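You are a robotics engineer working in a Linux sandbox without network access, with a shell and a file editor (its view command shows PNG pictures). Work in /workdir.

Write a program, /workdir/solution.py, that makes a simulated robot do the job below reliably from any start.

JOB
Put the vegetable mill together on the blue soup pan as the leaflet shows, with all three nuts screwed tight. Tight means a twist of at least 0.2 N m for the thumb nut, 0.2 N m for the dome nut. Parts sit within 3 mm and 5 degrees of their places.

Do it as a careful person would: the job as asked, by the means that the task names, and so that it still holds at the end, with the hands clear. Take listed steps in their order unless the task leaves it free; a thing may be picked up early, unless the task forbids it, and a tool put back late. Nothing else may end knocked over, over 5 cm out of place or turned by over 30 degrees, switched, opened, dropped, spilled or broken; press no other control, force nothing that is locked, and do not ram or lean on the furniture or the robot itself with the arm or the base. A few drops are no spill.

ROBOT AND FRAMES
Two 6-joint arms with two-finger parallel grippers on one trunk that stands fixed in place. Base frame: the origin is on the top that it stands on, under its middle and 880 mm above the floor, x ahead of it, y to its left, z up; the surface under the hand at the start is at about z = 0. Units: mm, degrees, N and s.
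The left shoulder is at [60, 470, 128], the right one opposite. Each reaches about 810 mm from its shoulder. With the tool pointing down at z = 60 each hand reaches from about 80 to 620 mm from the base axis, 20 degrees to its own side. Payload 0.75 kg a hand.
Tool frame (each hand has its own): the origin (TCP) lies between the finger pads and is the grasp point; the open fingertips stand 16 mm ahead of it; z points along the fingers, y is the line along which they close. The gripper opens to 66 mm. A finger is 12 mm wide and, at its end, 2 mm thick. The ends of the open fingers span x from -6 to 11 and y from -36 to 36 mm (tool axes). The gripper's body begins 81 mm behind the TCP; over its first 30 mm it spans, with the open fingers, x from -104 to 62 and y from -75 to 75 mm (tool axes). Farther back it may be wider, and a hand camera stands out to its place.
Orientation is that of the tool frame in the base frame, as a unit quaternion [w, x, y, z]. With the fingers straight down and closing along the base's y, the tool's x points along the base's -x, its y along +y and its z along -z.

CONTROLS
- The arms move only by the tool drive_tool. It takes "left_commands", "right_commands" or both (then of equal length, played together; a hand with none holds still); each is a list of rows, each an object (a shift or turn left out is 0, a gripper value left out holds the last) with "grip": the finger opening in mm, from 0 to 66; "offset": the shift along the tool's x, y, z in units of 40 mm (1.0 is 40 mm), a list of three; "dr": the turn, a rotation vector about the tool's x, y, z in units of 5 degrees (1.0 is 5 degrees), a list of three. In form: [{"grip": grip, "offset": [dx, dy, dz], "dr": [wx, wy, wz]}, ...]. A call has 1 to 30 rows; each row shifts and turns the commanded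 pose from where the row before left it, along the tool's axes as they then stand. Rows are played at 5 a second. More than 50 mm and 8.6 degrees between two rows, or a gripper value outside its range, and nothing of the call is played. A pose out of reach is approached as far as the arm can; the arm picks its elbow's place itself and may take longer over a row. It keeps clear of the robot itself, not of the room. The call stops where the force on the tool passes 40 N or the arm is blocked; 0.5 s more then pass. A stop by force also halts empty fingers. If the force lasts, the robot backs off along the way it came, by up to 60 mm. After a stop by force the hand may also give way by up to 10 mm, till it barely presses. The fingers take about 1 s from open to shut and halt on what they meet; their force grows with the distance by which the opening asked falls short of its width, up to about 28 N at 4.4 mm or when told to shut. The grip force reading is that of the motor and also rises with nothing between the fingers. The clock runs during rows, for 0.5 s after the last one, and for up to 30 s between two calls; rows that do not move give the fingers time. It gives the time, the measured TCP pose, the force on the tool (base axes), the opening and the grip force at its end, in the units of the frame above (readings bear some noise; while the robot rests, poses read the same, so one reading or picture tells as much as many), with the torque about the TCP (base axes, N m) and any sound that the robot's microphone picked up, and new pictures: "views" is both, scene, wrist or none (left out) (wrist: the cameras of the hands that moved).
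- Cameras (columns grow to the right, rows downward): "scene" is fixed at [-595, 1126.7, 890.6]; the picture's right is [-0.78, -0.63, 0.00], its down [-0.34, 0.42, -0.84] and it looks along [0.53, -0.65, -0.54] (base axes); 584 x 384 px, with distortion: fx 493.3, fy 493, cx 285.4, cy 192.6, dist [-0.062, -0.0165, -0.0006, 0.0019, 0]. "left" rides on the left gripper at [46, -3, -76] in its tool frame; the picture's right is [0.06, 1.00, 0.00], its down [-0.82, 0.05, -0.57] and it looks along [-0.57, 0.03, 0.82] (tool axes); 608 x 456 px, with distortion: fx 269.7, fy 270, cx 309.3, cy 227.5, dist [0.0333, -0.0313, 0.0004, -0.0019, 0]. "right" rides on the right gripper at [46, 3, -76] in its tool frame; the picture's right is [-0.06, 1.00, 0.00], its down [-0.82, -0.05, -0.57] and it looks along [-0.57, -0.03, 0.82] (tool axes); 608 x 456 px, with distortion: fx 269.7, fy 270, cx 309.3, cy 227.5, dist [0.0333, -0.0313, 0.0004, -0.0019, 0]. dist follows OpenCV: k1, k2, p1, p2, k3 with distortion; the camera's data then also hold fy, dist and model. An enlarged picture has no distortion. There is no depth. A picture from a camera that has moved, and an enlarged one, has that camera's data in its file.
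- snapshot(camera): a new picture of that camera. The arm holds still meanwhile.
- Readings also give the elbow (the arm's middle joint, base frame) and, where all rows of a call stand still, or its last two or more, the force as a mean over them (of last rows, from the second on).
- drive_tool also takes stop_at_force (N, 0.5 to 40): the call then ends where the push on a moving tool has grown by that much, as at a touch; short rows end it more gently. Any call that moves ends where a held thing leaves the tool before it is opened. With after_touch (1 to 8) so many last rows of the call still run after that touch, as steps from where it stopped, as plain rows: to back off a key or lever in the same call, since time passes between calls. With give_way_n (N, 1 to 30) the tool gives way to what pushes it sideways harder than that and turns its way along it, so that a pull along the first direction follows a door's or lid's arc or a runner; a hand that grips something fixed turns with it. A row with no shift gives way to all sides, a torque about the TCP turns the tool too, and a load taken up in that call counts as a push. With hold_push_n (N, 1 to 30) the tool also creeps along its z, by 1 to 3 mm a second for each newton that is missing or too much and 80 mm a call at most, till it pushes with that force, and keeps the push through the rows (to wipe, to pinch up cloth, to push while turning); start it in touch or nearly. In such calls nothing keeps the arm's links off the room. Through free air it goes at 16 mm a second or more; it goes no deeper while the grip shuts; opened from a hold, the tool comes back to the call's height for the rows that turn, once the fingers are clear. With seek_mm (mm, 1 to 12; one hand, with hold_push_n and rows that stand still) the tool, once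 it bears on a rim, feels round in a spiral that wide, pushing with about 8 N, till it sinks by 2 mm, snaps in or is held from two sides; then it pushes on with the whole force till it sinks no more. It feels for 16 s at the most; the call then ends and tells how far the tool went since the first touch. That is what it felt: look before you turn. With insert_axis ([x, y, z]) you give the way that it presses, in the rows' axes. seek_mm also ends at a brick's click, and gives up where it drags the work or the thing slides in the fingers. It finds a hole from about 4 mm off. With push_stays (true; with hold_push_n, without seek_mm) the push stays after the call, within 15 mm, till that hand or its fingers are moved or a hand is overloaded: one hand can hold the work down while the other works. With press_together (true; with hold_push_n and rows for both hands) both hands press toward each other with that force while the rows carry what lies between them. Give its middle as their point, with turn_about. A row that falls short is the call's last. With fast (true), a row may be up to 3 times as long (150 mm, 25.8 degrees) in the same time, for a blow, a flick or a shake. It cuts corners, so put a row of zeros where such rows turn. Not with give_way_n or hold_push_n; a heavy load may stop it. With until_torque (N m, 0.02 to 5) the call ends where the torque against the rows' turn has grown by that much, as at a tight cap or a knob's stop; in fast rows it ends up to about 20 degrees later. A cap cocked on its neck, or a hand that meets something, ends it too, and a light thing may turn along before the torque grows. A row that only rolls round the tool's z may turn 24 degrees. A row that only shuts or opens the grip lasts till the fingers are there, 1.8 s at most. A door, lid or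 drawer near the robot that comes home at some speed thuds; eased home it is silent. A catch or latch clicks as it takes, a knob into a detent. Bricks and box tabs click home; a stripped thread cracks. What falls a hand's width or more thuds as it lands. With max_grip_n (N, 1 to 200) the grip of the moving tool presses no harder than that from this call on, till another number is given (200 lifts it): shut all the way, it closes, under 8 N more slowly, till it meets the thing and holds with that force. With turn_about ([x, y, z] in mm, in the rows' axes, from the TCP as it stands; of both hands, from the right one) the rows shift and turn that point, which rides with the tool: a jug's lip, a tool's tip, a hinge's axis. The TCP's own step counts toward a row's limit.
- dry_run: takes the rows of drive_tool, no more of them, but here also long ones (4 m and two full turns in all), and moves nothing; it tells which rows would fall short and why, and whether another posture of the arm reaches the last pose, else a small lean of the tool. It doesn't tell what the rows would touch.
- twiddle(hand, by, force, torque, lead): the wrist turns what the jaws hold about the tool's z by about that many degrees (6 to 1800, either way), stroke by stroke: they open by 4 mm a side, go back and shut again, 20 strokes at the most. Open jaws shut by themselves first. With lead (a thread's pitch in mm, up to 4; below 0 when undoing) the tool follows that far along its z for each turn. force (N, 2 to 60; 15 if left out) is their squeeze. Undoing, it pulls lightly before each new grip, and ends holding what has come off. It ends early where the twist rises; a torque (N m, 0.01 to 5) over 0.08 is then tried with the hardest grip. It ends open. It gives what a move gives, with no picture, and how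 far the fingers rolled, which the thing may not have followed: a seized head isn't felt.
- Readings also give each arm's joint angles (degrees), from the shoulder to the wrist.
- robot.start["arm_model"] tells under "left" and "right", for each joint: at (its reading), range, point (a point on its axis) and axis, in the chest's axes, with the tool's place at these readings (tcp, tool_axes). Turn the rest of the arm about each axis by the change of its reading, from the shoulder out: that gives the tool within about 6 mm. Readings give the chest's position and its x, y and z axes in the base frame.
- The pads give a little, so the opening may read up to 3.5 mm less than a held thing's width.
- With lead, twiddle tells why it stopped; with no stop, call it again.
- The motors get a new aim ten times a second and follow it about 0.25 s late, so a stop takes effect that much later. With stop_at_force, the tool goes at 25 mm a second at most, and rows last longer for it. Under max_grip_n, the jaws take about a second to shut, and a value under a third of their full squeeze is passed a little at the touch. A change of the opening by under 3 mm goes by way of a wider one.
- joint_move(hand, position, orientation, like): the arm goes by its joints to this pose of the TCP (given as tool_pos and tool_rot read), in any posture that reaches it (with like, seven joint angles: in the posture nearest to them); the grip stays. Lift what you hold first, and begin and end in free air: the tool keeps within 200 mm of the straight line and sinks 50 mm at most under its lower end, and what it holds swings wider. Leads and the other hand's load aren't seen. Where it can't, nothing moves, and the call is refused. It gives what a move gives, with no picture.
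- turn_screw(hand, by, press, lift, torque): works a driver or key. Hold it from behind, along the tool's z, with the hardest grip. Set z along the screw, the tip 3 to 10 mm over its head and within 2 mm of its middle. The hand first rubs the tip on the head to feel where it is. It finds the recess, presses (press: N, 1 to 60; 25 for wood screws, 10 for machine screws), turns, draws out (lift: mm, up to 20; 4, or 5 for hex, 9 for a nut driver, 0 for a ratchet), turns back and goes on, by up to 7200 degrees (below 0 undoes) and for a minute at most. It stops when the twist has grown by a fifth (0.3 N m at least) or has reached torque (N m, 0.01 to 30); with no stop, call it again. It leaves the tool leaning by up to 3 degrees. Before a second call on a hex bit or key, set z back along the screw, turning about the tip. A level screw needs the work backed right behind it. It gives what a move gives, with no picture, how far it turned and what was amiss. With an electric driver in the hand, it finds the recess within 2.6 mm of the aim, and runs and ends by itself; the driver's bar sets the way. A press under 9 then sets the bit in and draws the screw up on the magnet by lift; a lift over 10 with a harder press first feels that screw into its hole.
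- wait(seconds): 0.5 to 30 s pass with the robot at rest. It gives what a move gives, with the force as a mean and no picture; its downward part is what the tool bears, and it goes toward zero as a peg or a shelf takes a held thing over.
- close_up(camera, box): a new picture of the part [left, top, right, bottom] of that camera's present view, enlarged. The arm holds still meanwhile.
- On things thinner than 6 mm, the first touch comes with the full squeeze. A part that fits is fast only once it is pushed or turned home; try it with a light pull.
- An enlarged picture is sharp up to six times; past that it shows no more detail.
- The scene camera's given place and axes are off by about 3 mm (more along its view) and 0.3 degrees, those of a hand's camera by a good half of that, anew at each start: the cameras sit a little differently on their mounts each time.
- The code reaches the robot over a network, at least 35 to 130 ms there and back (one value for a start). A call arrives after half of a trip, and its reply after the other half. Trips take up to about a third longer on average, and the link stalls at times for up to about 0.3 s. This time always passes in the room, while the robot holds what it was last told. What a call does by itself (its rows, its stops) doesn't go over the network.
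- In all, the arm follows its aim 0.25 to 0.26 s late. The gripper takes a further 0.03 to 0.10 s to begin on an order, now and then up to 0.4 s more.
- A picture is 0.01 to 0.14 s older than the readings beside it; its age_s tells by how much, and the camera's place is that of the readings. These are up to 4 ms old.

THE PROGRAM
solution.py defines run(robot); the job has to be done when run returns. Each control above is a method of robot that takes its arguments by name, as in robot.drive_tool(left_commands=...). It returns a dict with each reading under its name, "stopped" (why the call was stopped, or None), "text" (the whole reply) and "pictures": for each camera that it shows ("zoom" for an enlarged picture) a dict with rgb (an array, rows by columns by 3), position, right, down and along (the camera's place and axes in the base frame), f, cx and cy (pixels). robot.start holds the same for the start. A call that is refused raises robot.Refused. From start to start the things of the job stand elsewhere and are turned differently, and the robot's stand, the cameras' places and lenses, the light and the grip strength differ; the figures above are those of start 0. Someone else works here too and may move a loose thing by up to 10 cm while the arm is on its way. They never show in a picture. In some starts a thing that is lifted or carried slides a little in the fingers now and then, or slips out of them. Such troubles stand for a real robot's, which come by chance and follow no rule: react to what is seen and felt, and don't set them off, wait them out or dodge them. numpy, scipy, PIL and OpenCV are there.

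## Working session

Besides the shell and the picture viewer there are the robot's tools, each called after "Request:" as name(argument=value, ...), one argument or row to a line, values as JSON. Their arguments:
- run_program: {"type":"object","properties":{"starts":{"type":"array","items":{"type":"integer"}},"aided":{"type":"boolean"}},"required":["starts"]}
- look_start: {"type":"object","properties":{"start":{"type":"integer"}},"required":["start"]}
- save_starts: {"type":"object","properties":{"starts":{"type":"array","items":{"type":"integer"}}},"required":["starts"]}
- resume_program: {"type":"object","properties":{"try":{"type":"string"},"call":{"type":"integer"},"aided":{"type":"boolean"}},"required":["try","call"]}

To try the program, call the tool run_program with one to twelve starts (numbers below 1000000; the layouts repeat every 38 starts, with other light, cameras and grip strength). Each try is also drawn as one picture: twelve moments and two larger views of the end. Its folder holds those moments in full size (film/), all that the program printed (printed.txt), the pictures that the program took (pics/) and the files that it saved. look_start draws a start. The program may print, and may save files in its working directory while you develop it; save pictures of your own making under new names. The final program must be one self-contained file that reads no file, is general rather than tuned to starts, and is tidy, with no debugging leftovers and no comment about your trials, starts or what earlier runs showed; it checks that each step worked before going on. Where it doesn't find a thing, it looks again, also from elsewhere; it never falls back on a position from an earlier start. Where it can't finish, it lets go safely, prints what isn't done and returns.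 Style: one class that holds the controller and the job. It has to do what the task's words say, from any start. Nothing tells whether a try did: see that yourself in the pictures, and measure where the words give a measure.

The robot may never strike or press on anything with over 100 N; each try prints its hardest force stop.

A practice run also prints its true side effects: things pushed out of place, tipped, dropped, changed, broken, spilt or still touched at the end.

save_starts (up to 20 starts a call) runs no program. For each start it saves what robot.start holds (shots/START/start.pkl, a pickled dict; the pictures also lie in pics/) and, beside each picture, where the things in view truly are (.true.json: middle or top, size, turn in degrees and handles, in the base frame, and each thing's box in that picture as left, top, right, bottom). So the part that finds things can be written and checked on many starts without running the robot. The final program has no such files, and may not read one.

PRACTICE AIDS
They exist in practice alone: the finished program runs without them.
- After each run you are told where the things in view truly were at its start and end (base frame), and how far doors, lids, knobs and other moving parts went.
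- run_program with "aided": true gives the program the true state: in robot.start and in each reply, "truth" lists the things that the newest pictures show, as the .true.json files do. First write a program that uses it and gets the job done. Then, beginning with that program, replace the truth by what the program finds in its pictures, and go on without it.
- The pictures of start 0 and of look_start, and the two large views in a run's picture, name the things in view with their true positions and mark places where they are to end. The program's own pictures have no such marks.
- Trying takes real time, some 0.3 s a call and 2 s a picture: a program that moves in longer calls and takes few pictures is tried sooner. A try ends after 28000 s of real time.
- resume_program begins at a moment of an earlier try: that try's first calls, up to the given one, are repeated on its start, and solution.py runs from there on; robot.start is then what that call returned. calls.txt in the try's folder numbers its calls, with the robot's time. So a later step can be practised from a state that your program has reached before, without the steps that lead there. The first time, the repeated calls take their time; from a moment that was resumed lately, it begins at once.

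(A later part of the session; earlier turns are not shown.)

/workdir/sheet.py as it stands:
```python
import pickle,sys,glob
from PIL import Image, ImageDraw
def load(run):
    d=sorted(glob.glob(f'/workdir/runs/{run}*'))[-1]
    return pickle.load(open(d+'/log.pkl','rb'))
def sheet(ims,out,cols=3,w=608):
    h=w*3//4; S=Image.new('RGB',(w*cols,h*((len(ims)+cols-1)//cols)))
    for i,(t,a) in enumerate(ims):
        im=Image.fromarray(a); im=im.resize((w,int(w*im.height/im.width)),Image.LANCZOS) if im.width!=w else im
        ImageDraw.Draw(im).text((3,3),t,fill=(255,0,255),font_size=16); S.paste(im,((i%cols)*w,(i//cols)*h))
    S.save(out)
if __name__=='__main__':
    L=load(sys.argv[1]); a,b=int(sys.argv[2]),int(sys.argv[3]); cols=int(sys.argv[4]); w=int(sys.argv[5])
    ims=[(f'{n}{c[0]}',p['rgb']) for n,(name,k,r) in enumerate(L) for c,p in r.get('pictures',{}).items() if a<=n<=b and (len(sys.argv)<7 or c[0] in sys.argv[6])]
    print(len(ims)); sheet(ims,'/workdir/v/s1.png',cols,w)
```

Request:
run_program(
  starts=[2,5,6,12,14,17,19,20,25,28],
  aided=true,
)

```text
start 2: the program ran to its end; ended at 37 s after 24 calls; force stops 0; side effects: none; picture: runs/029_start2/film.png
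truly, at the start (base frame, mm): enamel soup pan middle [330.0, 222.0, 43.0], turned -92.0 degrees; mill bowl middle [320.0, 537.0, 47.0], turned -163.0 degrees; sieve disc middle [238.0, 20.0, 18.0], turned 90.0 degrees; mill paddle middle [382.0, 20.0, 62.0], turned 90.0 degrees; mill spring middle [425.0, -138.0, 29.0], turned 90.0 degrees; cross bar middle [310.0, -83.0, 25.0], turned 0.0 degrees; mill crank middle [98.0, 66.0, 25.0], turned 122.0 degrees; thumb nut middle [378.0, -138.0, 17.0], turned 90.0 degrees; thumb nut middle [57.0, -75.0, 8.0], turned 44.0 degrees; dome nut middle [224.0, -134.0, 19.0], turned -43.0 degrees; mill parts board middle [310.0, -38.0, 13.0], turned -90.0 degrees; reamer middle [620.0, 40.0, 171.0], turned to 0.0 degrees (shut 0.0, open 90.0); citrus press middle [591.0, 40.0, 108.0], turned -90.0 degrees; lid middle [619.0, -220.0, 120.0], turned to -0.0 degrees (shut 0.0, open 88.0); egg cooker middle [614.0, -220.0, 37.0], turned -90.0 degrees; arm middle [682.0, 40.0, 367.0], turned to 79.9 degrees (shut 80.0, open 0.0)
truly, at the end (base frame, mm): enamel soup pan middle [330.0, 222.0, 43.0], turned -92.0 degrees; mill bowl middle [320.0, 537.0, 47.0], turned -163.0 degrees; sieve disc middle [238.0, 20.0, 18.0], turned 90.0 degrees; mill paddle middle [382.0, 20.0, 62.0], turned 90.0 degrees; mill spring middle [425.0, -138.0, 29.0], turned 90.0 degrees; cross bar middle [310.0, -83.0, 25.0], turned 0.0 degrees; mill crank middle [98.0, 66.0, 25.0], turned 122.0 degrees; thumb nut middle [378.0, -138.0, 17.0], turned 90.0 degrees; thumb nut middle [57.0, -75.0, 8.0], turned 44.0 degrees; dome nut middle [224.0, -134.0, 19.0], turned -43.0 degrees; vegetable mill leaflet middle [322.0, -409.0, 133.0], turned -89.0 degrees
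truly, parts that move: reamer turns from 0 (shut) to 90 (open) degrees: 0 at the start, 0 to 0 on the way, 0 at the end; lid turns from 0 (shut) to 88 (open) degrees: -0 at the start, -0 to -0 on the way, -0 at the end; arm turns from 80 (shut) to 0 (open) degrees: 79.9 at the start, 79.9 to 79.9 on the way, 79.9 at the end; switch turns from -7 (shut) to 7 (open) degrees: -7 at the start, -7 to -7 on the way, -7 at the end; lever turns from 0 (shut) to 85 (open) degrees: 0.1 at the start, 0.1 to 0.1 on the way, 0.1 at the end; sandwich press switch turns from -7 (shut) to 7 (open) degrees: -7 at the start, -7 to -7 on the way, -7 at the end

start 5: the program ran to its end; ended at 38 s after 24 calls; force stops 0; side effects: none; picture: runs/029_start5/film.png
truly, at the start (base frame, mm): enamel soup pan middle [313.0, 242.0, 43.0], turned -177.0 degrees; mill bowl middle [308.0, 524.0, 47.0], turned 173.0 degrees; sieve disc middle [238.0, 20.0, 18.0], turned 90.0 degrees; mill paddle middle [382.0, 20.0, 62.0], turned 90.0 degrees; mill spring middle [425.0, -138.0, 29.0], turned 90.0 degrees; cross bar middle [310.0, -83.0, 25.0], turned 0.0 degrees; mill crank middle [39.0, -174.0, 25.0], turned 66.0 degrees; thumb nut middle [287.0, -135.0, 17.0], turned 11.0 degrees; thumb nut middle [385.0, -137.0, 17.0], turned 110.0 degrees; dome nut middle [53.0, -88.0, 10.0], turned 55.0 degrees; mill parts board middle [310.0, -38.0, 13.0], turned -90.0 degrees; switch middle [502.0, -232.0, 22.0], turned to -7.0 degrees (shut -7.0, open 7.0); vegetable mill leaflet middle [294.0, -403.0, 133.0], turned -85.0 degrees; lid middle [619.0, -220.0, 120.0], turned to -0.0 degrees (shut 0.0, open 88.0); switch middle [564.0, 242.0, 20.0], turned to -7.0 degrees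 (shut -7.0, open 7.0); reamer middle [620.0, 40.0, 171.0], turned to 0.0 degrees (shut 0.0, open 90.0)
truly, at the end (base frame, mm): enamel soup pan middle [313.0, 242.0, 43.0], turned -177.0 degrees; mill bowl middle [308.0, 524.0, 47.0], turned 173.0 degrees; sieve disc middle [238.0, 20.0, 18.0], turned 90.0 degrees; mill paddle middle [382.0, 20.0, 62.0], turned 90.0 degrees; mill spring middle [425.0, -138.0, 29.0], turned 90.0 degrees; cross bar middle [310.0, -83.0, 25.0], turned 0.0 degrees; mill crank middle [39.0, -174.0, 25.0], turned 66.0 degrees; thumb nut middle [287.0, -135.0, 17.0], turned 11.0 degrees; thumb nut middle [385.0, -137.0, 17.0], turned 110.0 degrees; dome nut middle [53.0, -88.0, 10.0], turned 55.0 degrees; vegetable mill leaflet middle [294.0, -403.0, 133.0], turned -85.0 degrees; switch middle [502.0, -232.0, 22.0], turned to -7.0 degrees (shut -7.0, open 7.0)
truly, parts that move: switch turns from -7 (shut) to 7 (open) degrees: -7 at the start, -7 to -7 on the way, -7 at the end; lid turns from 0 (shut) to 88 (open) degrees: -0 at the start, -0 to -0 on the way, -0 at the end; switch turns from -7 (shut) to 7 (open) degrees: -7 at the start, -7 to -7 on the way, -7 at the end; reamer turns from 0 (shut) to 90 (open) degrees: 0 at the start, 0 to 0 on the way, 0 at the end; switch turns from -7 (shut) to 7 (open) degrees: -7 at the start, -7 to -7 on the way, -7 at the end; arm turns from 80 (shut) to 0 (open) degrees: 79.9 at the start, 79.9 to 79.9 on the way, 79.9 at the end; lever turns from 0 (shut) to 85 (open) degrees: 0.1 at the start, 0.1 to 0.1 on the way, 0.1 at the end

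start 6: the program ran to its end; ended at 41 s after 24 calls; force stops 0; side effects: none; picture: runs/029_start6/film.png
truly, at the start (base frame, mm): enamel soup pan middle [310.0, 370.0, 43.0], turned -90.0 degrees; mill bowl middle [138.0, 664.0, 47.0], turned -88.0 degrees; sieve disc middle [238.0, 170.0, 18.0], turned 90.0 degrees; mill paddle middle [382.0, 170.0, 62.0], turned 90.0 degrees; mill spring middle [425.0, 12.0, 29.0], turned 90.0 degrees; cross bar middle [310.0, 67.0, 25.0], turned 0.0 degrees; mill crank middle [133.0, 247.0, 25.0], turned 89.0 degrees; thumb nut middle [294.0, 17.0, 17.0], turned 26.0 degrees; thumb nut middle [116.0, 90.0, 8.0], turned 144.0 degrees; dome nut middle [112.0, -44.0, 10.0], turned 80.0 degrees; vegetable mill leaflet middle [298.0, -267.0, 133.0], turned -91.0 degrees; switch middle [564.0, 392.0, 20.0], turned to -7.0 degrees (shut -7.0, open 7.0); raclette pan middle [594.0, 464.0, 47.0], turned -90.0 degrees; mill parts board middle [310.0, 112.0, 13.0], turned -90.0 degrees; raclette grill middle [640.0, 520.0, 59.0], turned -90.0 degrees; raclette pan middle [594.0, 576.0, 47.0], turned -90.0 degrees
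truly, at the end (base frame, mm): enamel soup pan middle [310.0, 370.0, 43.0], turned -90.0 degrees; mill bowl middle [138.0, 664.0, 47.0], turned -88.0 degrees; sieve disc middle [238.0, 170.0, 18.0], turned 90.0 degrees; mill paddle middle [382.0, 170.0, 62.0], turned 90.0 degrees; mill spring middle [425.0, 12.0, 29.0], turned 90.0 degrees; cross bar middle [310.0, 67.0, 25.0], turned 0.0 degrees; mill crank middle [133.0, 247.0, 25.0], turned 89.0 degrees; thumb nut middle [294.0, 17.0, 17.0], turned 26.0 degrees; thumb nut middle [116.0, 90.0, 8.0], turned 144.0 degrees; dome nut middle [112.0, -44.0, 10.0], turned 80.0 degrees; vegetable mill leaflet middle [298.0, -267.0, 133.0], turned -91.0 degrees; mill parts board middle [310.0, 112.0, 13.0], turned -90.0 degrees
truly, parts that move: switch turns from -7 (shut) to 7 (open) degrees: -7 at the start, -7 to -7 on the way, -7 at the end; lid turns from 0 (shut) to 100 (open) degrees: -0 at the start, -0 to -0 on the way, -0 at the end; arm turns from 80 (shut) to 0 (open) degrees: 79.9 at the start, 79.9 to 79.9 on the way, 79.9 at the end; reamer turns from 0 (shut) to 90 (open) degrees: 0 at the start, 0 to 0 on the way, 0 at the end; third upper bench drawer from the left slides from 0 (shut) to 405 (open) mm: 0 at the start, 0 to 0 on the way, 0 at the end; lid turns from 0 (shut) to 88 (open) degrees: -0 at the start, -0 to -0 on the way, -0 at the end

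start 12: the program ran to its end; ended at 40 s after 24 calls; force stops 0; side effects: none; picture: runs/029_start12/film.png
truly, at the start (base frame, mm): enamel soup pan middle [360.0, 120.0, 43.0], turned -90.0 degrees; mill bowl middle [376.0, 413.0, 47.0], turned -171.0 degrees; sieve disc middle [288.0, -80.0, 18.0], turned 90.0 degrees; mill paddle middle [432.0, -80.0, 62.0], turned 90.0 degrees; mill spring middle [475.0, -238.0, 29.0], turned 90.0 degrees; cross bar middle [360.0, -183.0, 25.0], turned 0.0 degrees; mill crank middle [267.0, -238.0, 34.0], turned -180.0 degrees; thumb nut middle [175.0, -134.0, 8.0], turned 106.0 degrees; thumb nut middle [60.0, -77.0, 8.0], turned 101.0 degrees; dome nut middle [336.0, -238.0, 19.0], turned 90.0 degrees; vegetable mill leaflet middle [367.0, -498.0, 133.0], turned -95.0 degrees; mill parts board middle [360.0, -138.0, 13.0], turned -90.0 degrees; lid middle [669.0, -320.0, 120.0], turned to -0.0 degrees (shut 0.0, open 88.0); reamer middle [670.0, -60.0, 171.0], turned to 0.0 degrees (shut 0.0, open 90.0); egg cooker middle [664.0, -320.0, 37.0], turned -90.0 degrees; switch middle [614.0, 142.0, 20.0], turned to -7.0 degrees (shut -7.0, open 7.0)
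truly, at the end (base frame, mm): enamel soup pan middle [360.0, 120.0, 43.0], turned -90.0 degrees; mill bowl middle [376.0, 413.0, 47.0], turned -171.0 degrees; sieve disc middle [288.0, -80.0, 18.0], turned 90.0 degrees; mill paddle middle [432.0, -80.0, 62.0], turned 90.0 degrees; mill spring middle [475.0, -238.0, 29.0], turned 90.0 degrees; cross bar middle [360.0, -183.0, 25.0], turned 0.0 degrees; mill crank middle [267.0, -238.0, 34.0], turned -180.0 degrees; thumb nut middle [175.0, -134.0, 8.0], turned 106.0 degrees; thumb nut middle [60.0, -77.0, 8.0], turned 101.0 degrees; dome nut middle [336.0, -238.0, 19.0], turned 90.0 degrees; vegetable mill leaflet middle [367.0, -498.0, 133.0], turned -95.0 degrees; mill parts board middle [360.0, -138.0, 13.0], turned -90.0 degrees; lever middle [412.0, 720.0, 189.0], turned to 0.1 degrees (shut 0.0, open 85.0); second upper bench drawer from the left middle [163.0, 367.0, -126.0], slid to 0.0 (shut 0.0, open 405.0)
truly, parts that move: lid turns from 0 (shut) to 88 (open) degrees: -0 at the start, -0 to -0 on the way, -0 at the end; reamer turns from 0 (shut) to 90 (open) degrees: 0 at the start, 0 to 0 on the way, 0 at the end; switch turns from -7 (shut) to 7 (open) degrees: -7 at the start, -7 to -7 on the way, -7 at the end; arm turns from 80 (shut) to 0 (open) degrees: 79.9 at the start, 79.9 to 79.9 on the way, 79.9 at the end; lever turns from 0 (shut) to 85 (open) degrees: 0.1 at the start, 0.1 to 0.1 on the way, 0.1 at the end; sandwich press switch turns from -7 (shut) to 7 (open) degrees: -7 at the start, -7 to -7 on the way, -7 at the end; second upper bench drawer from the left slides from 0 (shut) to 405 (open) mm: 0 at the start, 0 to 0 on the way, 0 at the end; third upper bench drawer from the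 left slides from 0 (shut) to 405 (open) mm: 0 at the start, 0 to 0 on the way, 0 at the end

start 14: the program ran to its end; ended at 40 s after 24 calls; force stops 0; side effects: none; picture: runs/029_start14/film.png
truly, at the start (base frame, mm): enamel soup pan middle [374.0, 239.0, 43.0], turned -92.0 degrees; mill bowl middle [379.0, 557.0, 47.0], turned -12.0 degrees; sieve disc middle [169.0, 67.0, 14.0], turned -169.0 degrees; mill paddle middle [432.0, 20.0, 62.0], turned 90.0 degrees; mill spring middle [475.0, -138.0, 29.0], turned 90.0 degrees; cross bar middle [360.0, -83.0, 25.0], turned 0.0 degrees; mill crank middle [111.0, -125.0, 25.0], turned -11.0 degrees; thumb nut middle [428.0, -138.0, 17.0], turned 90.0 degrees; thumb nut middle [333.0, 1.0, 17.0], turned -2.0 degrees; dome nut middle [294.0, -127.0, 19.0], turned 63.0 degrees; mill parts board middle [360.0, -38.0, 13.0], turned -90.0 degrees; switch middle [552.0, -232.0, 22.0], turned to -7.0 degrees (shut -7.0, open 7.0); vegetable mill leaflet middle [358.0, -401.0, 133.0], turned -93.0 degrees; reamer middle [670.0, 40.0, 171.0], turned to 0.0 degrees (shut 0.0, open 90.0); lid middle [669.0, -220.0, 120.0], turned to -0.0 degrees (shut 0.0, open 88.0); citrus press middle [641.0, 40.0, 108.0], turned -90.0 degrees
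truly, at the end (base frame, mm): enamel soup pan middle [374.0, 239.0, 43.0], turned -92.0 degrees; mill bowl middle [379.0, 557.0, 47.0], turned -12.0 degrees; sieve disc middle [169.0, 67.0, 14.0], turned -169.0 degrees; mill paddle middle [432.0, 20.0, 62.0], turned 90.0 degrees; mill spring middle [475.0, -138.0, 29.0], turned 90.0 degrees; cross bar middle [360.0, -83.0, 25.0], turned 0.0 degrees; mill crank middle [111.0, -125.0, 25.0], turned -11.0 degrees; thumb nut middle [428.0, -138.0, 17.0], turned 90.0 degrees; thumb nut middle [333.0, 1.0, 17.0], turned -2.0 degrees; dome nut middle [294.0, -127.0, 19.0], turned 63.0 degrees; vegetable mill leaflet middle [358.0, -401.0, 133.0], turned -93.0 degrees
truly, parts that move: switch turns from -7 (shut) to 7 (open) degrees: -7 at the start, -7 to -7 on the way, -7 at the end; reamer turns from 0 (shut) to 90 (open) degrees: 0 at the start, 0 to 0 on the way, 0 at the end; lid turns from 0 (shut) to 88 (open) degrees: -0 at the start, -0 to -0 on the way, -0 at the end; switch turns from -7 (shut) to 7 (open) degrees: -7 at the start, -7 to -7 on the way, -7 at the end; switch turns from -7 (shut) to 7 (open) degrees: -7 at the start, -7 to -7 on the way, -7 at the end; lever turns from 0 (shut) to 85 (open) degrees: 0.1 at the start, 0.1 to 0.1 on the way, 0.1 at the end; sandwich press switch turns from -7 (shut) to 7 (open) degrees: -7 at the start, -7 to -7 on the way, -7 at the end

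start 17: the program ran to its end; ended at 42 s after 24 calls; force stops 0; side effects: none; picture: runs/029_start17/film.png
truly, at the start (base frame, mm): enamel soup pan middle [360.0, 32.0, 43.0], turned -85.0 degrees; mill bowl middle [335.0, 346.0, 47.0], turned -104.0 degrees; sieve disc middle [288.0, -180.0, 18.0], turned 90.0 degrees; mill paddle middle [432.0, -180.0, 62.0], turned 90.0 degrees; mill spring middle [475.0, -338.0, 29.0], turned 90.0 degrees; cross bar middle [360.0, -283.0, 25.0], turned 0.0 degrees; mill crank middle [71.0, -176.0, 25.0], turned -58.0 degrees; thumb nut middle [428.0, -338.0, 17.0], turned 90.0 degrees; thumb nut middle [176.0, -288.0, 8.0], turned 11.0 degrees; dome nut middle [322.0, -352.0, 19.0], turned 89.0 degrees; lever middle [412.0, 620.0, 189.0], turned to 0.1 degrees (shut 0.0, open 85.0); vegetable mill leaflet middle [318.0, -610.0, 133.0], turned -84.0 degrees; nutcracker middle [335.0, 620.0, 34.0], turned -90.0 degrees; sandwich press switch middle [539.0, 450.0, 28.0], turned to -7.0 degrees (shut -7.0, open 7.0); mill parts board middle [360.0, -238.0, 13.0], turned -90.0 degrees; switch middle [552.0, -432.0, 22.0], turned to -7.0 degrees (shut -7.0, open 7.0)
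truly, at the end (base frame, mm): enamel soup pan middle [360.0, 32.0, 43.0], turned -85.0 degrees; mill bowl middle [335.0, 346.0, 47.0], turned -104.0 degrees; sieve disc middle [288.0, -180.0, 18.0], turned 90.0 degrees; mill paddle middle [432.0, -180.0, 62.0], turned 90.0 degrees; mill spring middle [475.0, -338.0, 29.0], turned 90.0 degrees; cross bar middle [360.0, -283.0, 25.0], turned 0.0 degrees; mill crank middle [71.0, -176.0, 25.0], turned -58.0 degrees; thumb nut middle [428.0, -338.0, 17.0], turned 90.0 degrees; thumb nut middle [176.0, -288.0, 8.0], turned 11.0 degrees; dome nut middle [322.0, -352.0, 19.0], turned 89.0 degrees; vegetable mill leaflet middle [318.0, -610.0, 133.0], turned -84.0 degrees; lever middle [412.0, 620.0, 189.0], turned to 0.1 degrees (shut 0.0, open 85.0); mill parts board middle [360.0, -238.0, 13.0], turned -90.0 degrees; nutcracker middle [335.0, 620.0, 34.0], turned -90.0 degrees
truly, parts that move: lever turns from 0 (shut) to 85 (open) degrees: 0.1 at the start, 0.1 to 0.1 on the way, 0.1 at the end; sandwich press switch turns from -7 (shut) to 7 (open) degrees: -7 at the start, -7 to -7 on the way, -7 at the end; switch turns from -7 (shut) to 7 (open) degrees: -7 at the start, -7 to -7 on the way, -7 at the end; lid turns from 0 (shut) to 88 (open) degrees: -0 at the start, -0 to -0 on the way, -0 at the end; reamer turns from 0 (shut) to 90 (open) degrees: 0 at the start, 0 to 0 on the way, 0 at the end; arm turns from 80 (shut) to 0 (open) degrees: 79.9 at the start, 79.9 to 79.9 on the way, 79.9 at the end

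start 19: the program ran to its end; ended at 41 s after 24 calls; force stops 0; side effects: none; picture: runs/029_start19/film.png
truly, at the start (base frame, mm): enamel soup pan middle [333.0, 379.0, 43.0], turned -87.0 degrees; mill bowl middle [174.0, 682.0, 47.0], turned -97.0 degrees; sieve disc middle [238.0, 170.0, 18.0], turned 90.0 degrees; mill paddle middle [365.0, 146.0, 58.0], turned 180.0 degrees; cross bar middle [310.0, 67.0, 25.0], turned 0.0 degrees; mill crank middle [115.0, 42.0, 25.0], turned 176.0 degrees; thumb nut middle [378.0, 12.0, 17.0], turned 90.0 degrees; thumb nut middle [330.0, 12.0, 17.0], turned 90.0 degrees; dome nut middle [244.0, 17.0, 19.0], turned 102.0 degrees; vegetable mill leaflet middle [306.0, -251.0, 133.0], turned -88.0 degrees; lid middle [617.0, -370.0, 94.0], turned to -0.0 degrees (shut 0.0, open 100.0); waffle iron middle [607.0, -370.0, 43.0], turned -90.0 degrees; mill parts board middle [310.0, 112.0, 13.0], turned -90.0 degrees
truly, at the end (base frame, mm): enamel soup pan middle [333.0, 379.0, 43.0], turned -87.0 degrees; mill bowl middle [174.0, 682.0, 47.0], turned -97.0 degrees; sieve disc middle [238.0, 170.0, 18.0], turned 90.0 degrees; mill paddle middle [365.0, 146.0, 58.0], turned 180.0 degrees; mill spring middle [425.0, 12.0, 29.0], turned 90.0 degrees; cross bar middle [310.0, 67.0, 25.0], turned 0.0 degrees; mill crank middle [115.0, 42.0, 25.0], turned 176.0 degrees; thumb nut middle [378.0, 12.0, 17.0], turned 90.0 degrees; thumb nut middle [330.0, 12.0, 17.0], turned 90.0 degrees; dome nut middle [244.0, 17.0, 19.0], turned 102.0 degrees; vegetable mill leaflet middle [306.0, -251.0, 133.0], turned -88.0 degrees; mill parts board middle [310.0, 112.0, 13.0], turned -90.0 degrees
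truly, parts that move: lid turns from 0 (shut) to 100 (open) degrees: -0 at the start, -0 to -0 on the way, -0 at the end; reamer turns from 0 (shut) to 90 (open) degrees: 0 at the start, 0 to 0 on the way, 0 at the end; arm turns from 80 (shut) to 0 (open) degrees: 79.9 at the start, 79.9 to 79.9 on the way, 79.9 at the end; switch turns from -7 (shut) to 7 (open) degrees: -7 at the start, -7 to -7 on the way, -7 at the end; third upper bench drawer from the left slides from 0 (shut) to 405 (open) mm: 0 at the start, 0 to 0 on the way, 0 at the end; lid turns from 0 (shut) to 88 (open) degrees: -0 at the start, -0 to -0 on the way, -0 at the end

start 20: the program ran to its end; ended at 40 s after 24 calls; force stops 0; side effects: none; picture: runs/029_start20/film.png
truly, at the start (base frame, mm): enamel soup pan middle [297.0, 345.0, 43.0], turned 4.0 degrees; mill bowl middle [289.0, 612.0, 47.0], turned 81.0 degrees; sieve disc middle [288.0, 120.0, 18.0], turned 90.0 degrees; mill paddle middle [432.0, 120.0, 62.0], turned 90.0 degrees; mill spring middle [475.0, -38.0, 29.0], turned 90.0 degrees; cross bar middle [360.0, 17.0, 25.0], turned 0.0 degrees; mill crank middle [267.0, -38.0, 34.0], turned -180.0 degrees; thumb nut middle [88.0, -85.0, 8.0], turned -119.0 degrees; dome nut middle [154.0, -36.0, 10.0], turned -170.0 degrees; vegetable mill leaflet middle [370.0, -299.0, 133.0], turned -87.0 degrees; switch middle [539.0, -480.0, 28.0], turned to -7.0 degrees (shut -7.0, open 7.0); mill parts board middle [360.0, 62.0, 13.0], turned -90.0 degrees; switch middle [614.0, 342.0, 20.0], turned to -7.0 degrees (shut -7.0, open 7.0); lid middle [667.0, -420.0, 94.0], turned to -0.0 degrees (shut 0.0, open 100.0); reamer middle [670.0, 140.0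, 171.0], turned to 0.0 degrees (shut 0.0, open 90.0)
truly, at the end (base frame, mm): enamel soup pan middle [297.0, 345.0, 43.0], turned 4.0 degrees; mill bowl middle [289.0, 612.0, 47.0], turned 81.0 degrees; sieve disc middle [288.0, 120.0, 18.0], turned 90.0 degrees; mill paddle middle [432.0, 120.0, 62.0], turned 90.0 degrees; cross bar middle [360.0, 17.0, 25.0], turned 0.0 degrees; mill crank middle [267.0, -38.0, 34.0], turned -180.0 degrees; thumb nut middle [88.0, -85.0, 8.0], turned -119.0 degrees; thumb nut middle [62.0, 153.0, 8.0], turned -102.0 degrees; dome nut middle [154.0, -36.0, 10.0], turned -170.0 degrees; vegetable mill leaflet middle [370.0, -299.0, 133.0], turned -87.0 degrees
truly, parts that move: switch turns from -7 (shut) to 7 (open) degrees: -7 at the start, -7 to -7 on the way, -7 at the end; switch turns from -7 (shut) to 7 (open) degrees: -7 at the start, -7 to -7 on the way, -7 at the end; lid turns from 0 (shut) to 100 (open) degrees: -0 at the start, -0 to -0 on the way, -0 at the end; reamer turns from 0 (shut) to 90 (open) degrees: 0 at the start, 0 to 0 on the way, 0 at the end; switch turns from -7 (shut) to 7 (open) degrees: -7 at the start, -7 to -7 on the way, -7 at the end; arm turns from 80 (shut) to 0 (open) degrees: 79.9 at the start, 79.9 to 79.9 on the way, 79.9 at the end; lever turns from 0 (shut) to 85 (open) degrees: 0.1 at the start, 0.1 to 0.1 on the way, 0.1 at the end; second upper bench drawer from the left slides from 0 (shut) to 405 (open) mm: 0 at the start, 0 to 0 on the way, 0 at the end

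start 25: the program ran to its end; ended at 40 s after 24 calls; force stops 0; side effects: none; picture: runs/029_start25/film.png
truly, at the start (base frame, mm): enamel soup pan middle [299.0, 308.0, 43.0], turned -173.0 degrees; mill bowl middle [294.0, 617.0, 47.0], turned -161.0 degrees; sieve disc middle [238.0, 120.0, 18.0], turned 90.0 degrees; mill paddle middle [382.0, 120.0, 62.0], turned 90.0 degrees; mill spring middle [425.0, -38.0, 29.0], turned 90.0 degrees; cross bar middle [310.0, 17.0, 25.0], turned 0.0 degrees; mill crank middle [217.0, -38.0, 34.0], turned -180.0 degrees; thumb nut middle [378.0, -38.0, 17.0], turned 90.0 degrees; thumb nut middle [302.0, -45.0, 17.0], turned -85.0 degrees; dome nut middle [3.0, 134.0, 10.0], turned 148.0 degrees; mill parts board middle [310.0, 62.0, 13.0], turned -90.0 degrees; switch middle [564.0, 342.0, 20.0], turned to -7.0 degrees (shut -7.0, open 7.0); raclette pan middle [594.0, 414.0, 47.0], turned -90.0 degrees; raclette grill middle [640.0, 470.0, 59.0], turned -90.0 degrees; reamer middle [620.0, 140.0, 171.0], turned to 0.0 degrees (shut 0.0, open 90.0); raclette pan middle [594.0, 526.0, 47.0], turned -90.0 degrees
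truly, at the end (base frame, mm): enamel soup pan middle [299.0, 308.0, 43.0], turned -173.0 degrees; mill bowl middle [294.0, 617.0, 47.0], turned -161.0 degrees; sieve disc middle [238.0, 120.0, 18.0], turned 90.0 degrees; mill paddle middle [382.0, 120.0, 62.0], turned 90.0 degrees; mill spring middle [425.0, -38.0, 29.0], turned 90.0 degrees; cross bar middle [310.0, 17.0, 25.0], turned 0.0 degrees; mill crank middle [217.0, -38.0, 34.0], turned -180.0 degrees; thumb nut middle [378.0, -38.0, 17.0], turned 90.0 degrees; thumb nut middle [302.0, -45.0, 17.0], turned -85.0 degrees; dome nut middle [3.0, 134.0, 10.0], turned 148.0 degrees; vegetable mill leaflet middle [294.0, -290.0, 133.0], turned -91.0 degrees
truly, parts that move: switch turns from -7 (shut) to 7 (open) degrees: -7 at the start, -7 to -7 on the way, -7 at the end; reamer turns from 0 (shut) to 90 (open) degrees: 0 at the start, 0 to 0 on the way, 0 at the end; switch turns from -7 (shut) to 7 (open) degrees: -7 at the start, -7 to -7 on the way, -7 at the end; switch turns from -7 (shut) to 7 (open) degrees: -7 at the start, -7 to -7 on the way, -7 at the end; arm turns from 80 (shut) to 0 (open) degrees: 79.9 at the start, 79.9 to 79.9 on the way, 79.9 at the end; lid turns from 0 (shut) to 88 (open) degrees: -0 at the start, -0 to -0 on the way, -0 at the end; lever turns from 0 (shut) to 85 (open) degrees: 0.1 at the start, 0.1 to 0.1 on the way, 0.1 at the end; third upper bench drawer from the left slides from 0 (shut) to 405 (open) mm: 0 at the start, 0 to 0 on the way, 0 at the end

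start 28: the program ran to its end; ended at 38 s after 24 calls; force stops 0; side effects: none; picture: runs/029_start28/film.png
truly, at the start (base frame, mm): enamel soup pan middle [373.0, 123.0, 43.0], turned -88.0 degrees; mill bowl middle [316.0, 447.0, 47.0], turned -174.0 degrees; sieve disc middle [169.0, -43.0, 14.0], turned 106.0 degrees; mill paddle middle [432.0, -80.0, 62.0], turned 90.0 degrees; mill spring middle [475.0, -238.0, 29.0], turned 90.0 degrees; cross bar middle [360.0, -183.0, 25.0], turned 0.0 degrees; mill crank middle [267.0, -238.0, 34.0], turned -180.0 degrees; thumb nut middle [323.0, -57.0, 17.0], turned -147.0 degrees; thumb nut middle [279.0, -107.0, 17.0], turned -120.0 degrees; dome nut middle [161.0, -198.0, 10.0], turned -93.0 degrees; mill parts board middle [360.0, -138.0, 13.0], turned -90.0 degrees; switch middle [614.0, 142.0, 20.0], turned to -7.0 degrees (shut -7.0, open 7.0); reamer middle [670.0, -60.0, 171.0], turned to 0.0 degrees (shut 0.0, open 90.0); switch middle [552.0, -332.0, 22.0], turned to -7.0 degrees (shut -7.0, open 7.0); vegetable mill leaflet middle [336.0, -515.0, 133.0], turned -97.0 degrees; citrus press middle [641.0, -60.0, 108.0], turned -90.0 degrees
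truly, at the end (base frame, mm): enamel soup pan middle [373.0, 123.0, 43.0], turned -88.0 degrees; mill bowl middle [316.0, 447.0, 47.0], turned -174.0 degrees; sieve disc middle [169.0, -43.0, 14.0], turned 106.0 degrees; mill paddle middle [432.0, -80.0, 62.0], turned 90.0 degrees; mill spring middle [475.0, -238.0, 29.0], turned 90.0 degrees; cross bar middle [360.0, -183.0, 25.0], turned 0.0 degrees; mill crank middle [267.0, -238.0, 34.0], turned -180.0 degrees; thumb nut middle [323.0, -57.0, 17.0], turned -147.0 degrees; thumb nut middle [279.0, -107.0, 17.0], turned -120.0 degrees; dome nut middle [161.0, -198.0, 10.0], turned -93.0 degrees; vegetable mill leaflet middle [336.0, -515.0, 133.0], turned -97.0 degrees; lever middle [412.0, 720.0, 189.0], turned to 0.1 degrees (shut 0.0, open 85.0); mill parts board middle [360.0, -138.0, 13.0], turned -90.0 degrees; second upper bench drawer from the left middle [162.0, 367.0, -126.0], slid to 0.0 (shut 0.0, open 405.0)
truly, parts that move: switch turns from -7 (shut) to 7 (open) degrees: -7 at the start, -7 to -7 on the way, -7 at the end; reamer turns from 0 (shut) to 90 (open) degrees: 0 at the start, 0 to 0 on the way, 0 at the end; switch turns from -7 (shut) to 7 (open) degrees: -7 at the start, -7 to -7 on the way, -7 at the end; switch turns from -7 (shut) to 7 (open) degrees: -7 at the start, -7 to -7 on the way, -7 at the end; lid turns from 0 (shut) to 88 (open) degrees: -0 at the start, -0 to -0 on the way, -0 at the end; third upper bench drawer from the left slides from 0 (shut) to 405 (open) mm: 0 at the start, 0 to 0 on the way, 0 at the end; arm turns from 80 (shut) to 0 (open) degrees: 79.9 at the start, 79.9 to 79.9 on the way, 79.9 at the end; lever turns from 0 (shut) to 85 (open) degrees: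 0.1 at the start, 0.1 to 0.1 on the way, 0.1 at the end
```

```bash
cd /workdir; python3 -c "
import pickle
from sheet import sheet
ims=[]
for st in (17,25):
    L=pickle.load(open(f'runs/029_start{st}/log.pkl','rb'))
    ims+=[(f'{st}:{n}{c[0]}',p['rgb']) for n,(name,k,r) in enumerate(L) if n for c,p in r.get('pictures',{}).items()]
sheet(ims,'v/s1.png',5,380)
"
```

```text
(no output)
```

View /workdir/v/s1.png

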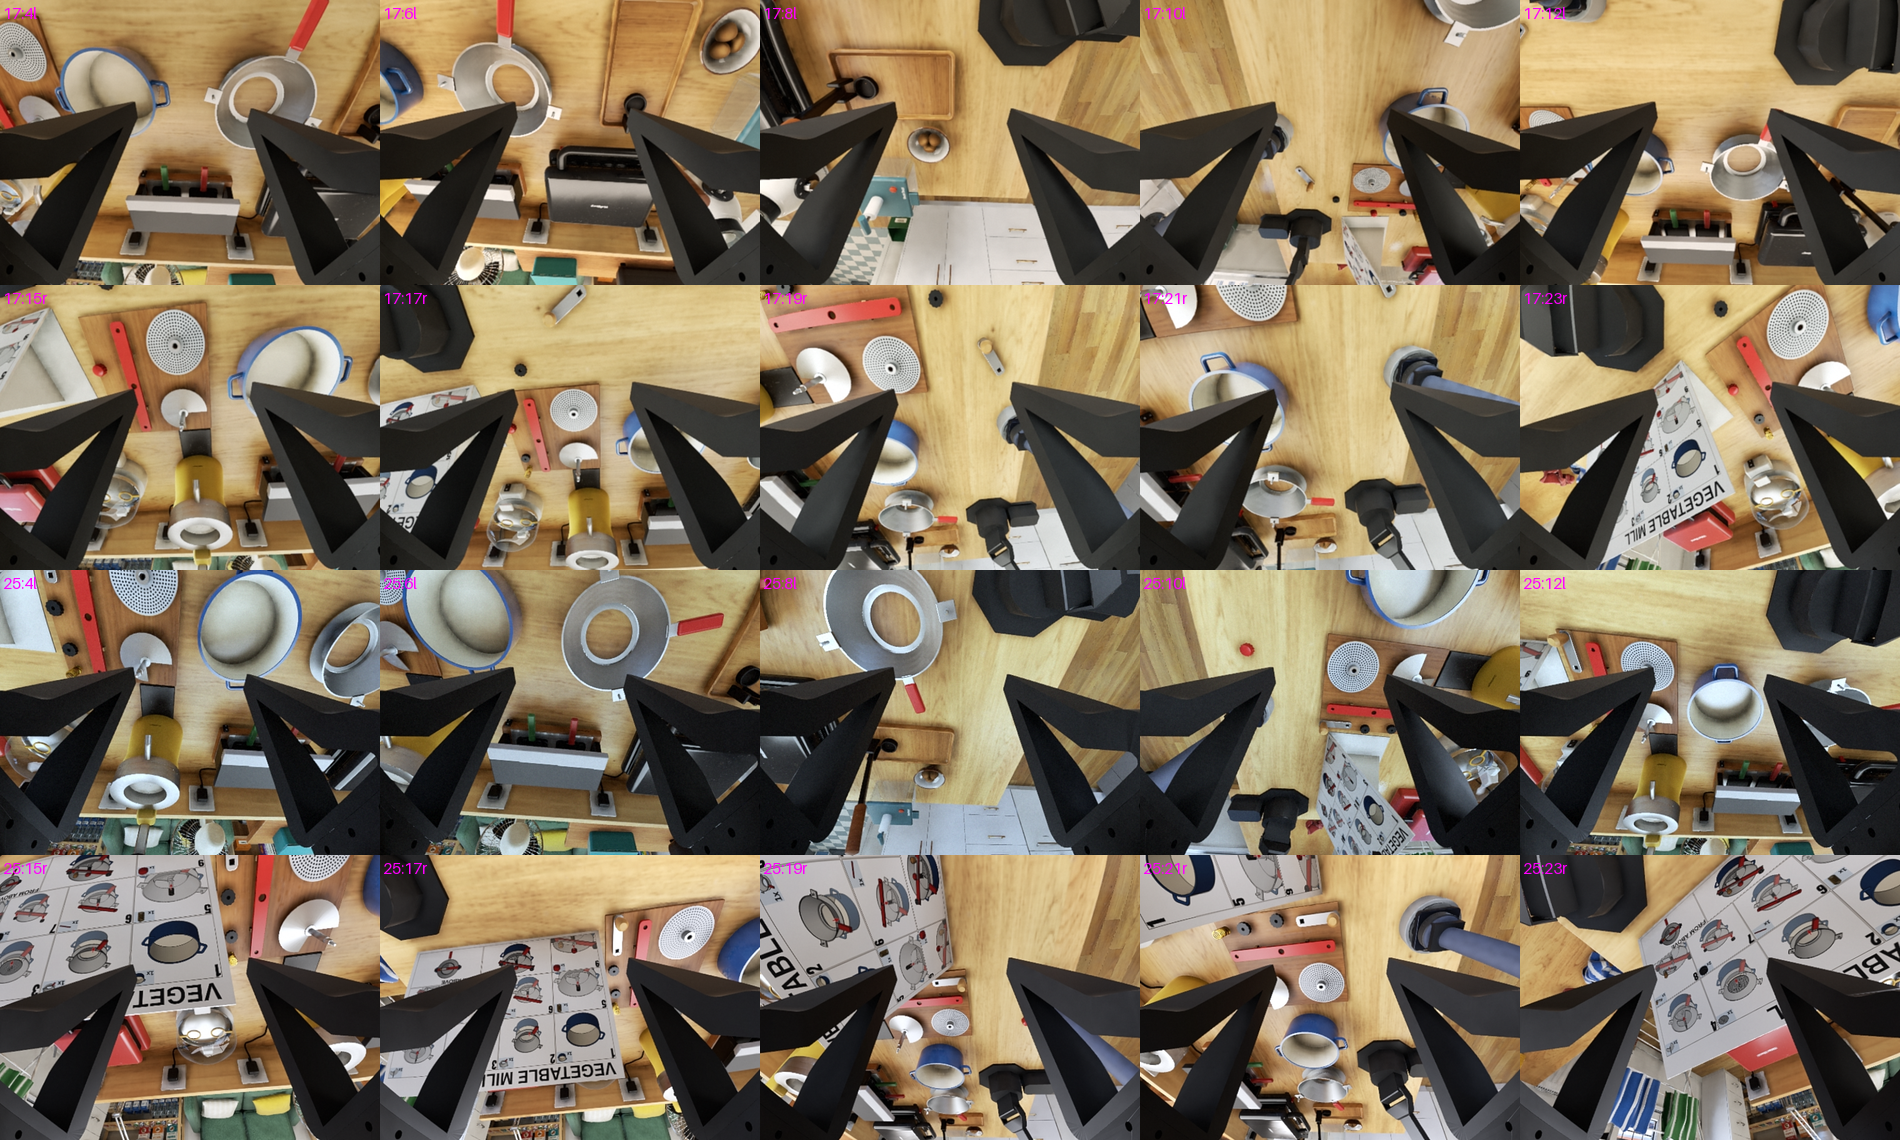

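```bash
cd /workdir; cat ba.py ba2.py show.py
```

```text
import pickle,glob,sys,time
from parts import *
np.set_printoptions(precision=2,suppress=True,linewidth=200)
def load(run):
    d=sorted(glob.glob(f'/workdir/runs/{run}*'))[-1]; L=pickle.load(open(d+'/log.pkl','rb')); st=int(d.split('start')[1])
    L=[l[-3:] for l in L]; G=[]; last=None
    for n,(name,k,r) in enumerate(L):
        if 'left_tool_pos' in r: last=r
        for c,p in r.get('pictures',{}).items():
            v=View(p); v.n=n; cam=k['camera'] if c=='zoom' else c; v.zoom=c=='zoom'
            if cam=='scene': continue
            g=[g for g in G if g.cam==cam][-1:]
            if not v.zoom:
                g=[NS(cam=cam,T0=v.T,T=v.T.copy(),views=[],r=last,n=n,run=run,M=inv(rpose(last,cam))@v.T)]; G+=g
            v.opening=last[cam+'_opening']; v.off=inv(g[0].T0)@v.T; g[0].views.append(v)
    return G,start_truth(st)
def visible(g,v,objs,p):
    M={n:model(n,p,(inv(O)@g.T)[:3,3]) for n,O in objs.items()}; out={}; FB=fingers(p,v.opening)[1]
    for n,O in objs.items():
        S=np.vstack(M[n][0]); X=move(inv(g.T)@O,S[:,:3]); u=v.pix(X)
        ok=np.isfinite(u).all(1)&(X[:,2]>20)&(u[:,0]>4)&(u[:,0]<v.W-5)&(u[:,1]>4)&(u[:,1]<v.H-5)
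        if ok.any(): ok[ok]=~hidden(move(g.M,X[ok]),g.M[:3,3],[],[B+[0,0,0,1.5] for B in FB])
        for m,Q in objs.items():
            if ok.any(): ok[ok]=~hidden(move(inv(Q)@O,S[ok,:3]),(inv(Q)@g.T)[:3,3],*M[m][1:])
        if ok.sum()>5: out[n]=(S[ok],ok)
    return out
def world(objs,vis): return np.vstack([np.c_[move(objs[n],S[:,:3]),S[:,3:]@objs[n][:3,:3].T] for n,(S,_) in vis.items()])
def coarse(g,objs,p,sd,rng):
    v=g.views[0]; vis=visible(g,v,objs,p)
    if not vis: return
    S=world(objs,vis); S=S[rng.permutation(len(S))[:400]]; S=np.c_[move(inv(g.T),S[:,:3]),S[:,3:]@g.T[:3,:3]]
    u,n,J=linear(v,np.eye(4),S); w=np.c_[n[:,0]**2-n[:,1]**2,2*n[:,0]*n[:,1]]
    Z=rng.normal(size=(3000,6))*sd
    for i,sig in enumerate((6,4,3,2,1.5)):
        U=np.rint(u+np.einsum('nij,mj->mni',J,Z)).astype(int); F=v.field(sig)
        sc=(F[np.clip(U[...,1],0,v.H-1),np.clip(U[...,0],0,v.W-1)]*w).sum((1,2))
        best=Z[np.argsort(-sc)[:40]]
        Z=np.vstack([best,best[rng.integers(0,40,1000)]+rng.normal(size=(1000,6))*sd*.3*.6**i])
    g.T=g.T@inv(step(best[0]))
def match(v,u,n,sig):
    off,pk=candidates(v,u,n,int(3*sig+1))
    w=pk**2/(pk**2+64)*np.exp(-off**2/2/sig**2); w=w/(w.sum(1,keepdims=True)+.25); W=w.sum(1)
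    return (w*off).sum(1)/(W+1e-9),W
def adj(T):
    R=T[:3,:3]; A=np.zeros((6,6)); A[:3,:3]=A[3:,3:]=R; A[:3,3:]=np.cross(T[:3,3],R.T).T; return A
def lin(g,objs,p,sig,keys=()):
    out=[]
    for v in g.views:
        v.u=np.zeros((0,2)); v.W_=np.zeros(0); s=sig*(v.f[0]/270)**.6
        for name,(S,ok) in visible(NS(T=g.T@v.off,M=g.M),v,objs,p).items():
            rel=inv(g.T@v.off)@objs[name]; u,n,D=linear(v,rel,S); J=np.einsum('ni,nij->nj',n,D); r,W=match(v,u,n,s); Jp=np.zeros((len(S),len(keys)))
            v.u=np.r_[v.u,u]; v.W_=np.r_[v.W_,W]
            for i,k in enumerate(keys):
                if k in USES[name.rstrip('12')]:
                    q=NS(**vars(p)); setattr(q,k,getattr(p,k)+.01); Jp[:,i]=np.nan_to_num((J[:,:3]*(np.vstack(model(name,q,inv(rel)[:3,3])[0])[ok,:3]-S[:,:3])).sum(1)/.01)
            out.append((name,-J@adj(inv(rel)),J,Jp,r,W/s**2))
    return out
import inspect,re
USES={n:set(re.findall(r'\bp\.(\w+)',inspect.getsource(f))) for n,f in MODEL.items()}
def refine(g,objs,p,sigs=(3,3,2,2,1.5,1.5,1,1)):
    for sig in sigs:
        H=np.diag([.05]*3+[2000.]*3); b=np.zeros(6)
        for _,J,_,_,r,W in lin(g,objs,p,sig): H+=(J.T*W)@J; b+=(J.T*W)@r
        g.T=g.T@step(1.5*np.linalg.solve(H,b))
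def over(v,scale=1,box=None): return draw(v,[(v.u[v.W_>.5],(0,255,0)),(v.u[v.W_<=.5],(255,0,255))],scale,box)
def quality(g): return np.nan_to_num((g.views[0].W_>.5).mean()) if len(g.views[0].W_) else 0
if __name__=='__main__':
    rng=np.random.default_rng(0); p=NS(**P0); D=[]
    for run in ('009_start0','009_start38','011_start1'):
        G,objs=load(run); last={}
        for g in G:
            sd=np.array([5,5,5,.04,.04,.04]); best=None
            for T in [g.T0]+([g.T0@last[g.cam]] if g.cam in last else []):
                g.T=T; coarse(g,objs,p,sd,rng); coarse(g,objs,p,sd/2,rng); refine(g,objs,p)
                if best is None or quality(g)>best[0]: best=(quality(g),g.T)
            g.T=best[1]; g.q=best[0]
            if g.q>.6: last[g.cam]=inv(g.T0)@g.T
            for v in g.views: v._fld={}; v._img=None
        print(run,[(g.n,round(g.q,2)) for g in G]); D.append((G,objs))
    pickle.dump(D,open('ba0.pkl','wb'))
from ba import *
import sheet
def solve(D,p,keys,sig,prior,gain=1.5):
    nk=len(keys); ix={}; n=nk
    for i,(G,objs,tr) in enumerate(D):
        for o in objs: ix[i,o]=np.arange(n,n+6); n+=6
        for j,g in enumerate(G): ix[i,j]=np.arange(n,n+6); n+=6
    H=np.zeros((n,n)); b=np.zeros(n)
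    for a,k in enumerate(keys): H[a,a]=1/prior**2
    for i,(G,objs,tr) in enumerate(D):
        for o in objs:
            w=1/np.array([.3,.3,.15,.002,.002,.006 if o[:3] not in('nut','dom') else .02])**2*10
            if o in('crank','bowl'): w[:2]/=20
            H[ix[i,o],ix[i,o]]+=w; b[ix[i,o]]+=w*gap(objs[o],tr[o])
        for j,g in enumerate(G):
            H[ix[i,j],ix[i,j]]+=[.05]*3+[2000]*3
            for name,Jc,Jo,Jp,r,W in lin(g,objs,p,sig,keys):
                J=np.c_[Jp,Jo,Jc]; k=np.r_[np.arange(nk),ix[i,name],ix[i,j]]; H[np.ix_(k,k)]+=(J.T*W)@J; b[k]+=(J.T*W)@r
            g.H=H[np.ix_(ix[i,j],ix[i,j])]
    d=np.linalg.solve(H,b)*gain
    for a,k in enumerate(keys): setattr(p,k,getattr(p,k)+d[a])
    for i,(G,objs,tr) in enumerate(D):
        for o in objs: objs[o]=objs[o]@step(d[ix[i,o]])
        for j,g in enumerate(G): g.T=g.T@step(d[ix[i,j]])
    return np.abs(d[:nk]).max()
if __name__=='__main__':
    D=[]
    for (G0,objs),run in zip(pickle.load(open('ba0.pkl','rb')),('009_start0','009_start38','011_start1')):
        G,_=load(run); T={(g.n,g.cam):g.T for g in G0}
        G=[g for g in G if (g.n,g.cam) in T]
        for g in G: g.T=T[g.n,g.cam]
        D.append(([g for g in G if run!='009_start38' or g.n%2],objs,dict(objs)))
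    p=NS(**P0); keys=sorted(set.union(*USES.values())-{'brd_x','brd_y','bar_l','disc_r','nut_z','hub_z','lug_x1'})
    for sig in (2.5,2.5,2,2,1.5,1.5,1.5,1,1,1):
        print(sig,round(solve(D,p,keys,sig,1.5),2),np.mean([quality(g) for G,_,_ in D for g in G]).round(3),flush=True)
    print(' '.join(f'{k}={getattr(p,k):.1f}({getattr(p,k)-P0[k]:+.1f})' for k in keys))
    for G,objs,tr in D:
        print({o:gap(tr[o],objs[o]).round(1)[:3].tolist() for o in objs})
        for g in G:
            for v in g.views: v._fld={}; v._img=None
    pickle.dump((D,p),open('ba1.pkl','wb'))
from ba import *
import sheet
def crop(g,v,objs,p,name,X,half,size=400):
    lin(g,objs,p,.8); u=v.project(move(objs[name],np.array(X,float)),g.T@v.off); x,y=np.clip(u,half,[v.W-half,v.H-half]).astype(int)
    return (f'{v.n} {name}',over(v,size/2/half,(x-half,y-half*3//4,x+half,y+half*3//4)))
def bestview(D,p,name,X,k=1):
    c=[]
    for G,objs,_ in D:
        for g in G:
            for v in g.views:
                Y=move(inv(g.T@v.off)@objs[name],np.array([X],float)); u=v.pix(Y)[0]
                if Y[0,2]>20 and 30<u[0]<v.W-30 and 30<u[1]<v.H-30 and not hidden(move(g.M,Y),g.M[:3,3],[],[B+[0,0,0,6] for B in fingers(p,v.opening)[1]])[0]: c.append((v.f[0]/Y[0,2],g,v,objs))
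    return sorted(c,key=lambda x:-x[0])[:k]
if __name__=='__main__':
    D,p=pickle.load(open('ba1.pkl','rb')); exec(sys.argv[1]); ims=[]
    for name,X,r,k in eval(sys.argv[2]):
        for s,g,v,objs in bestview(D,p,name,X,k): ims.append(crop(g,v,objs,p,name,X,int(min(r*s,220)),440))
    sheet.sheet(ims,'v/s1.png',4,440)
```

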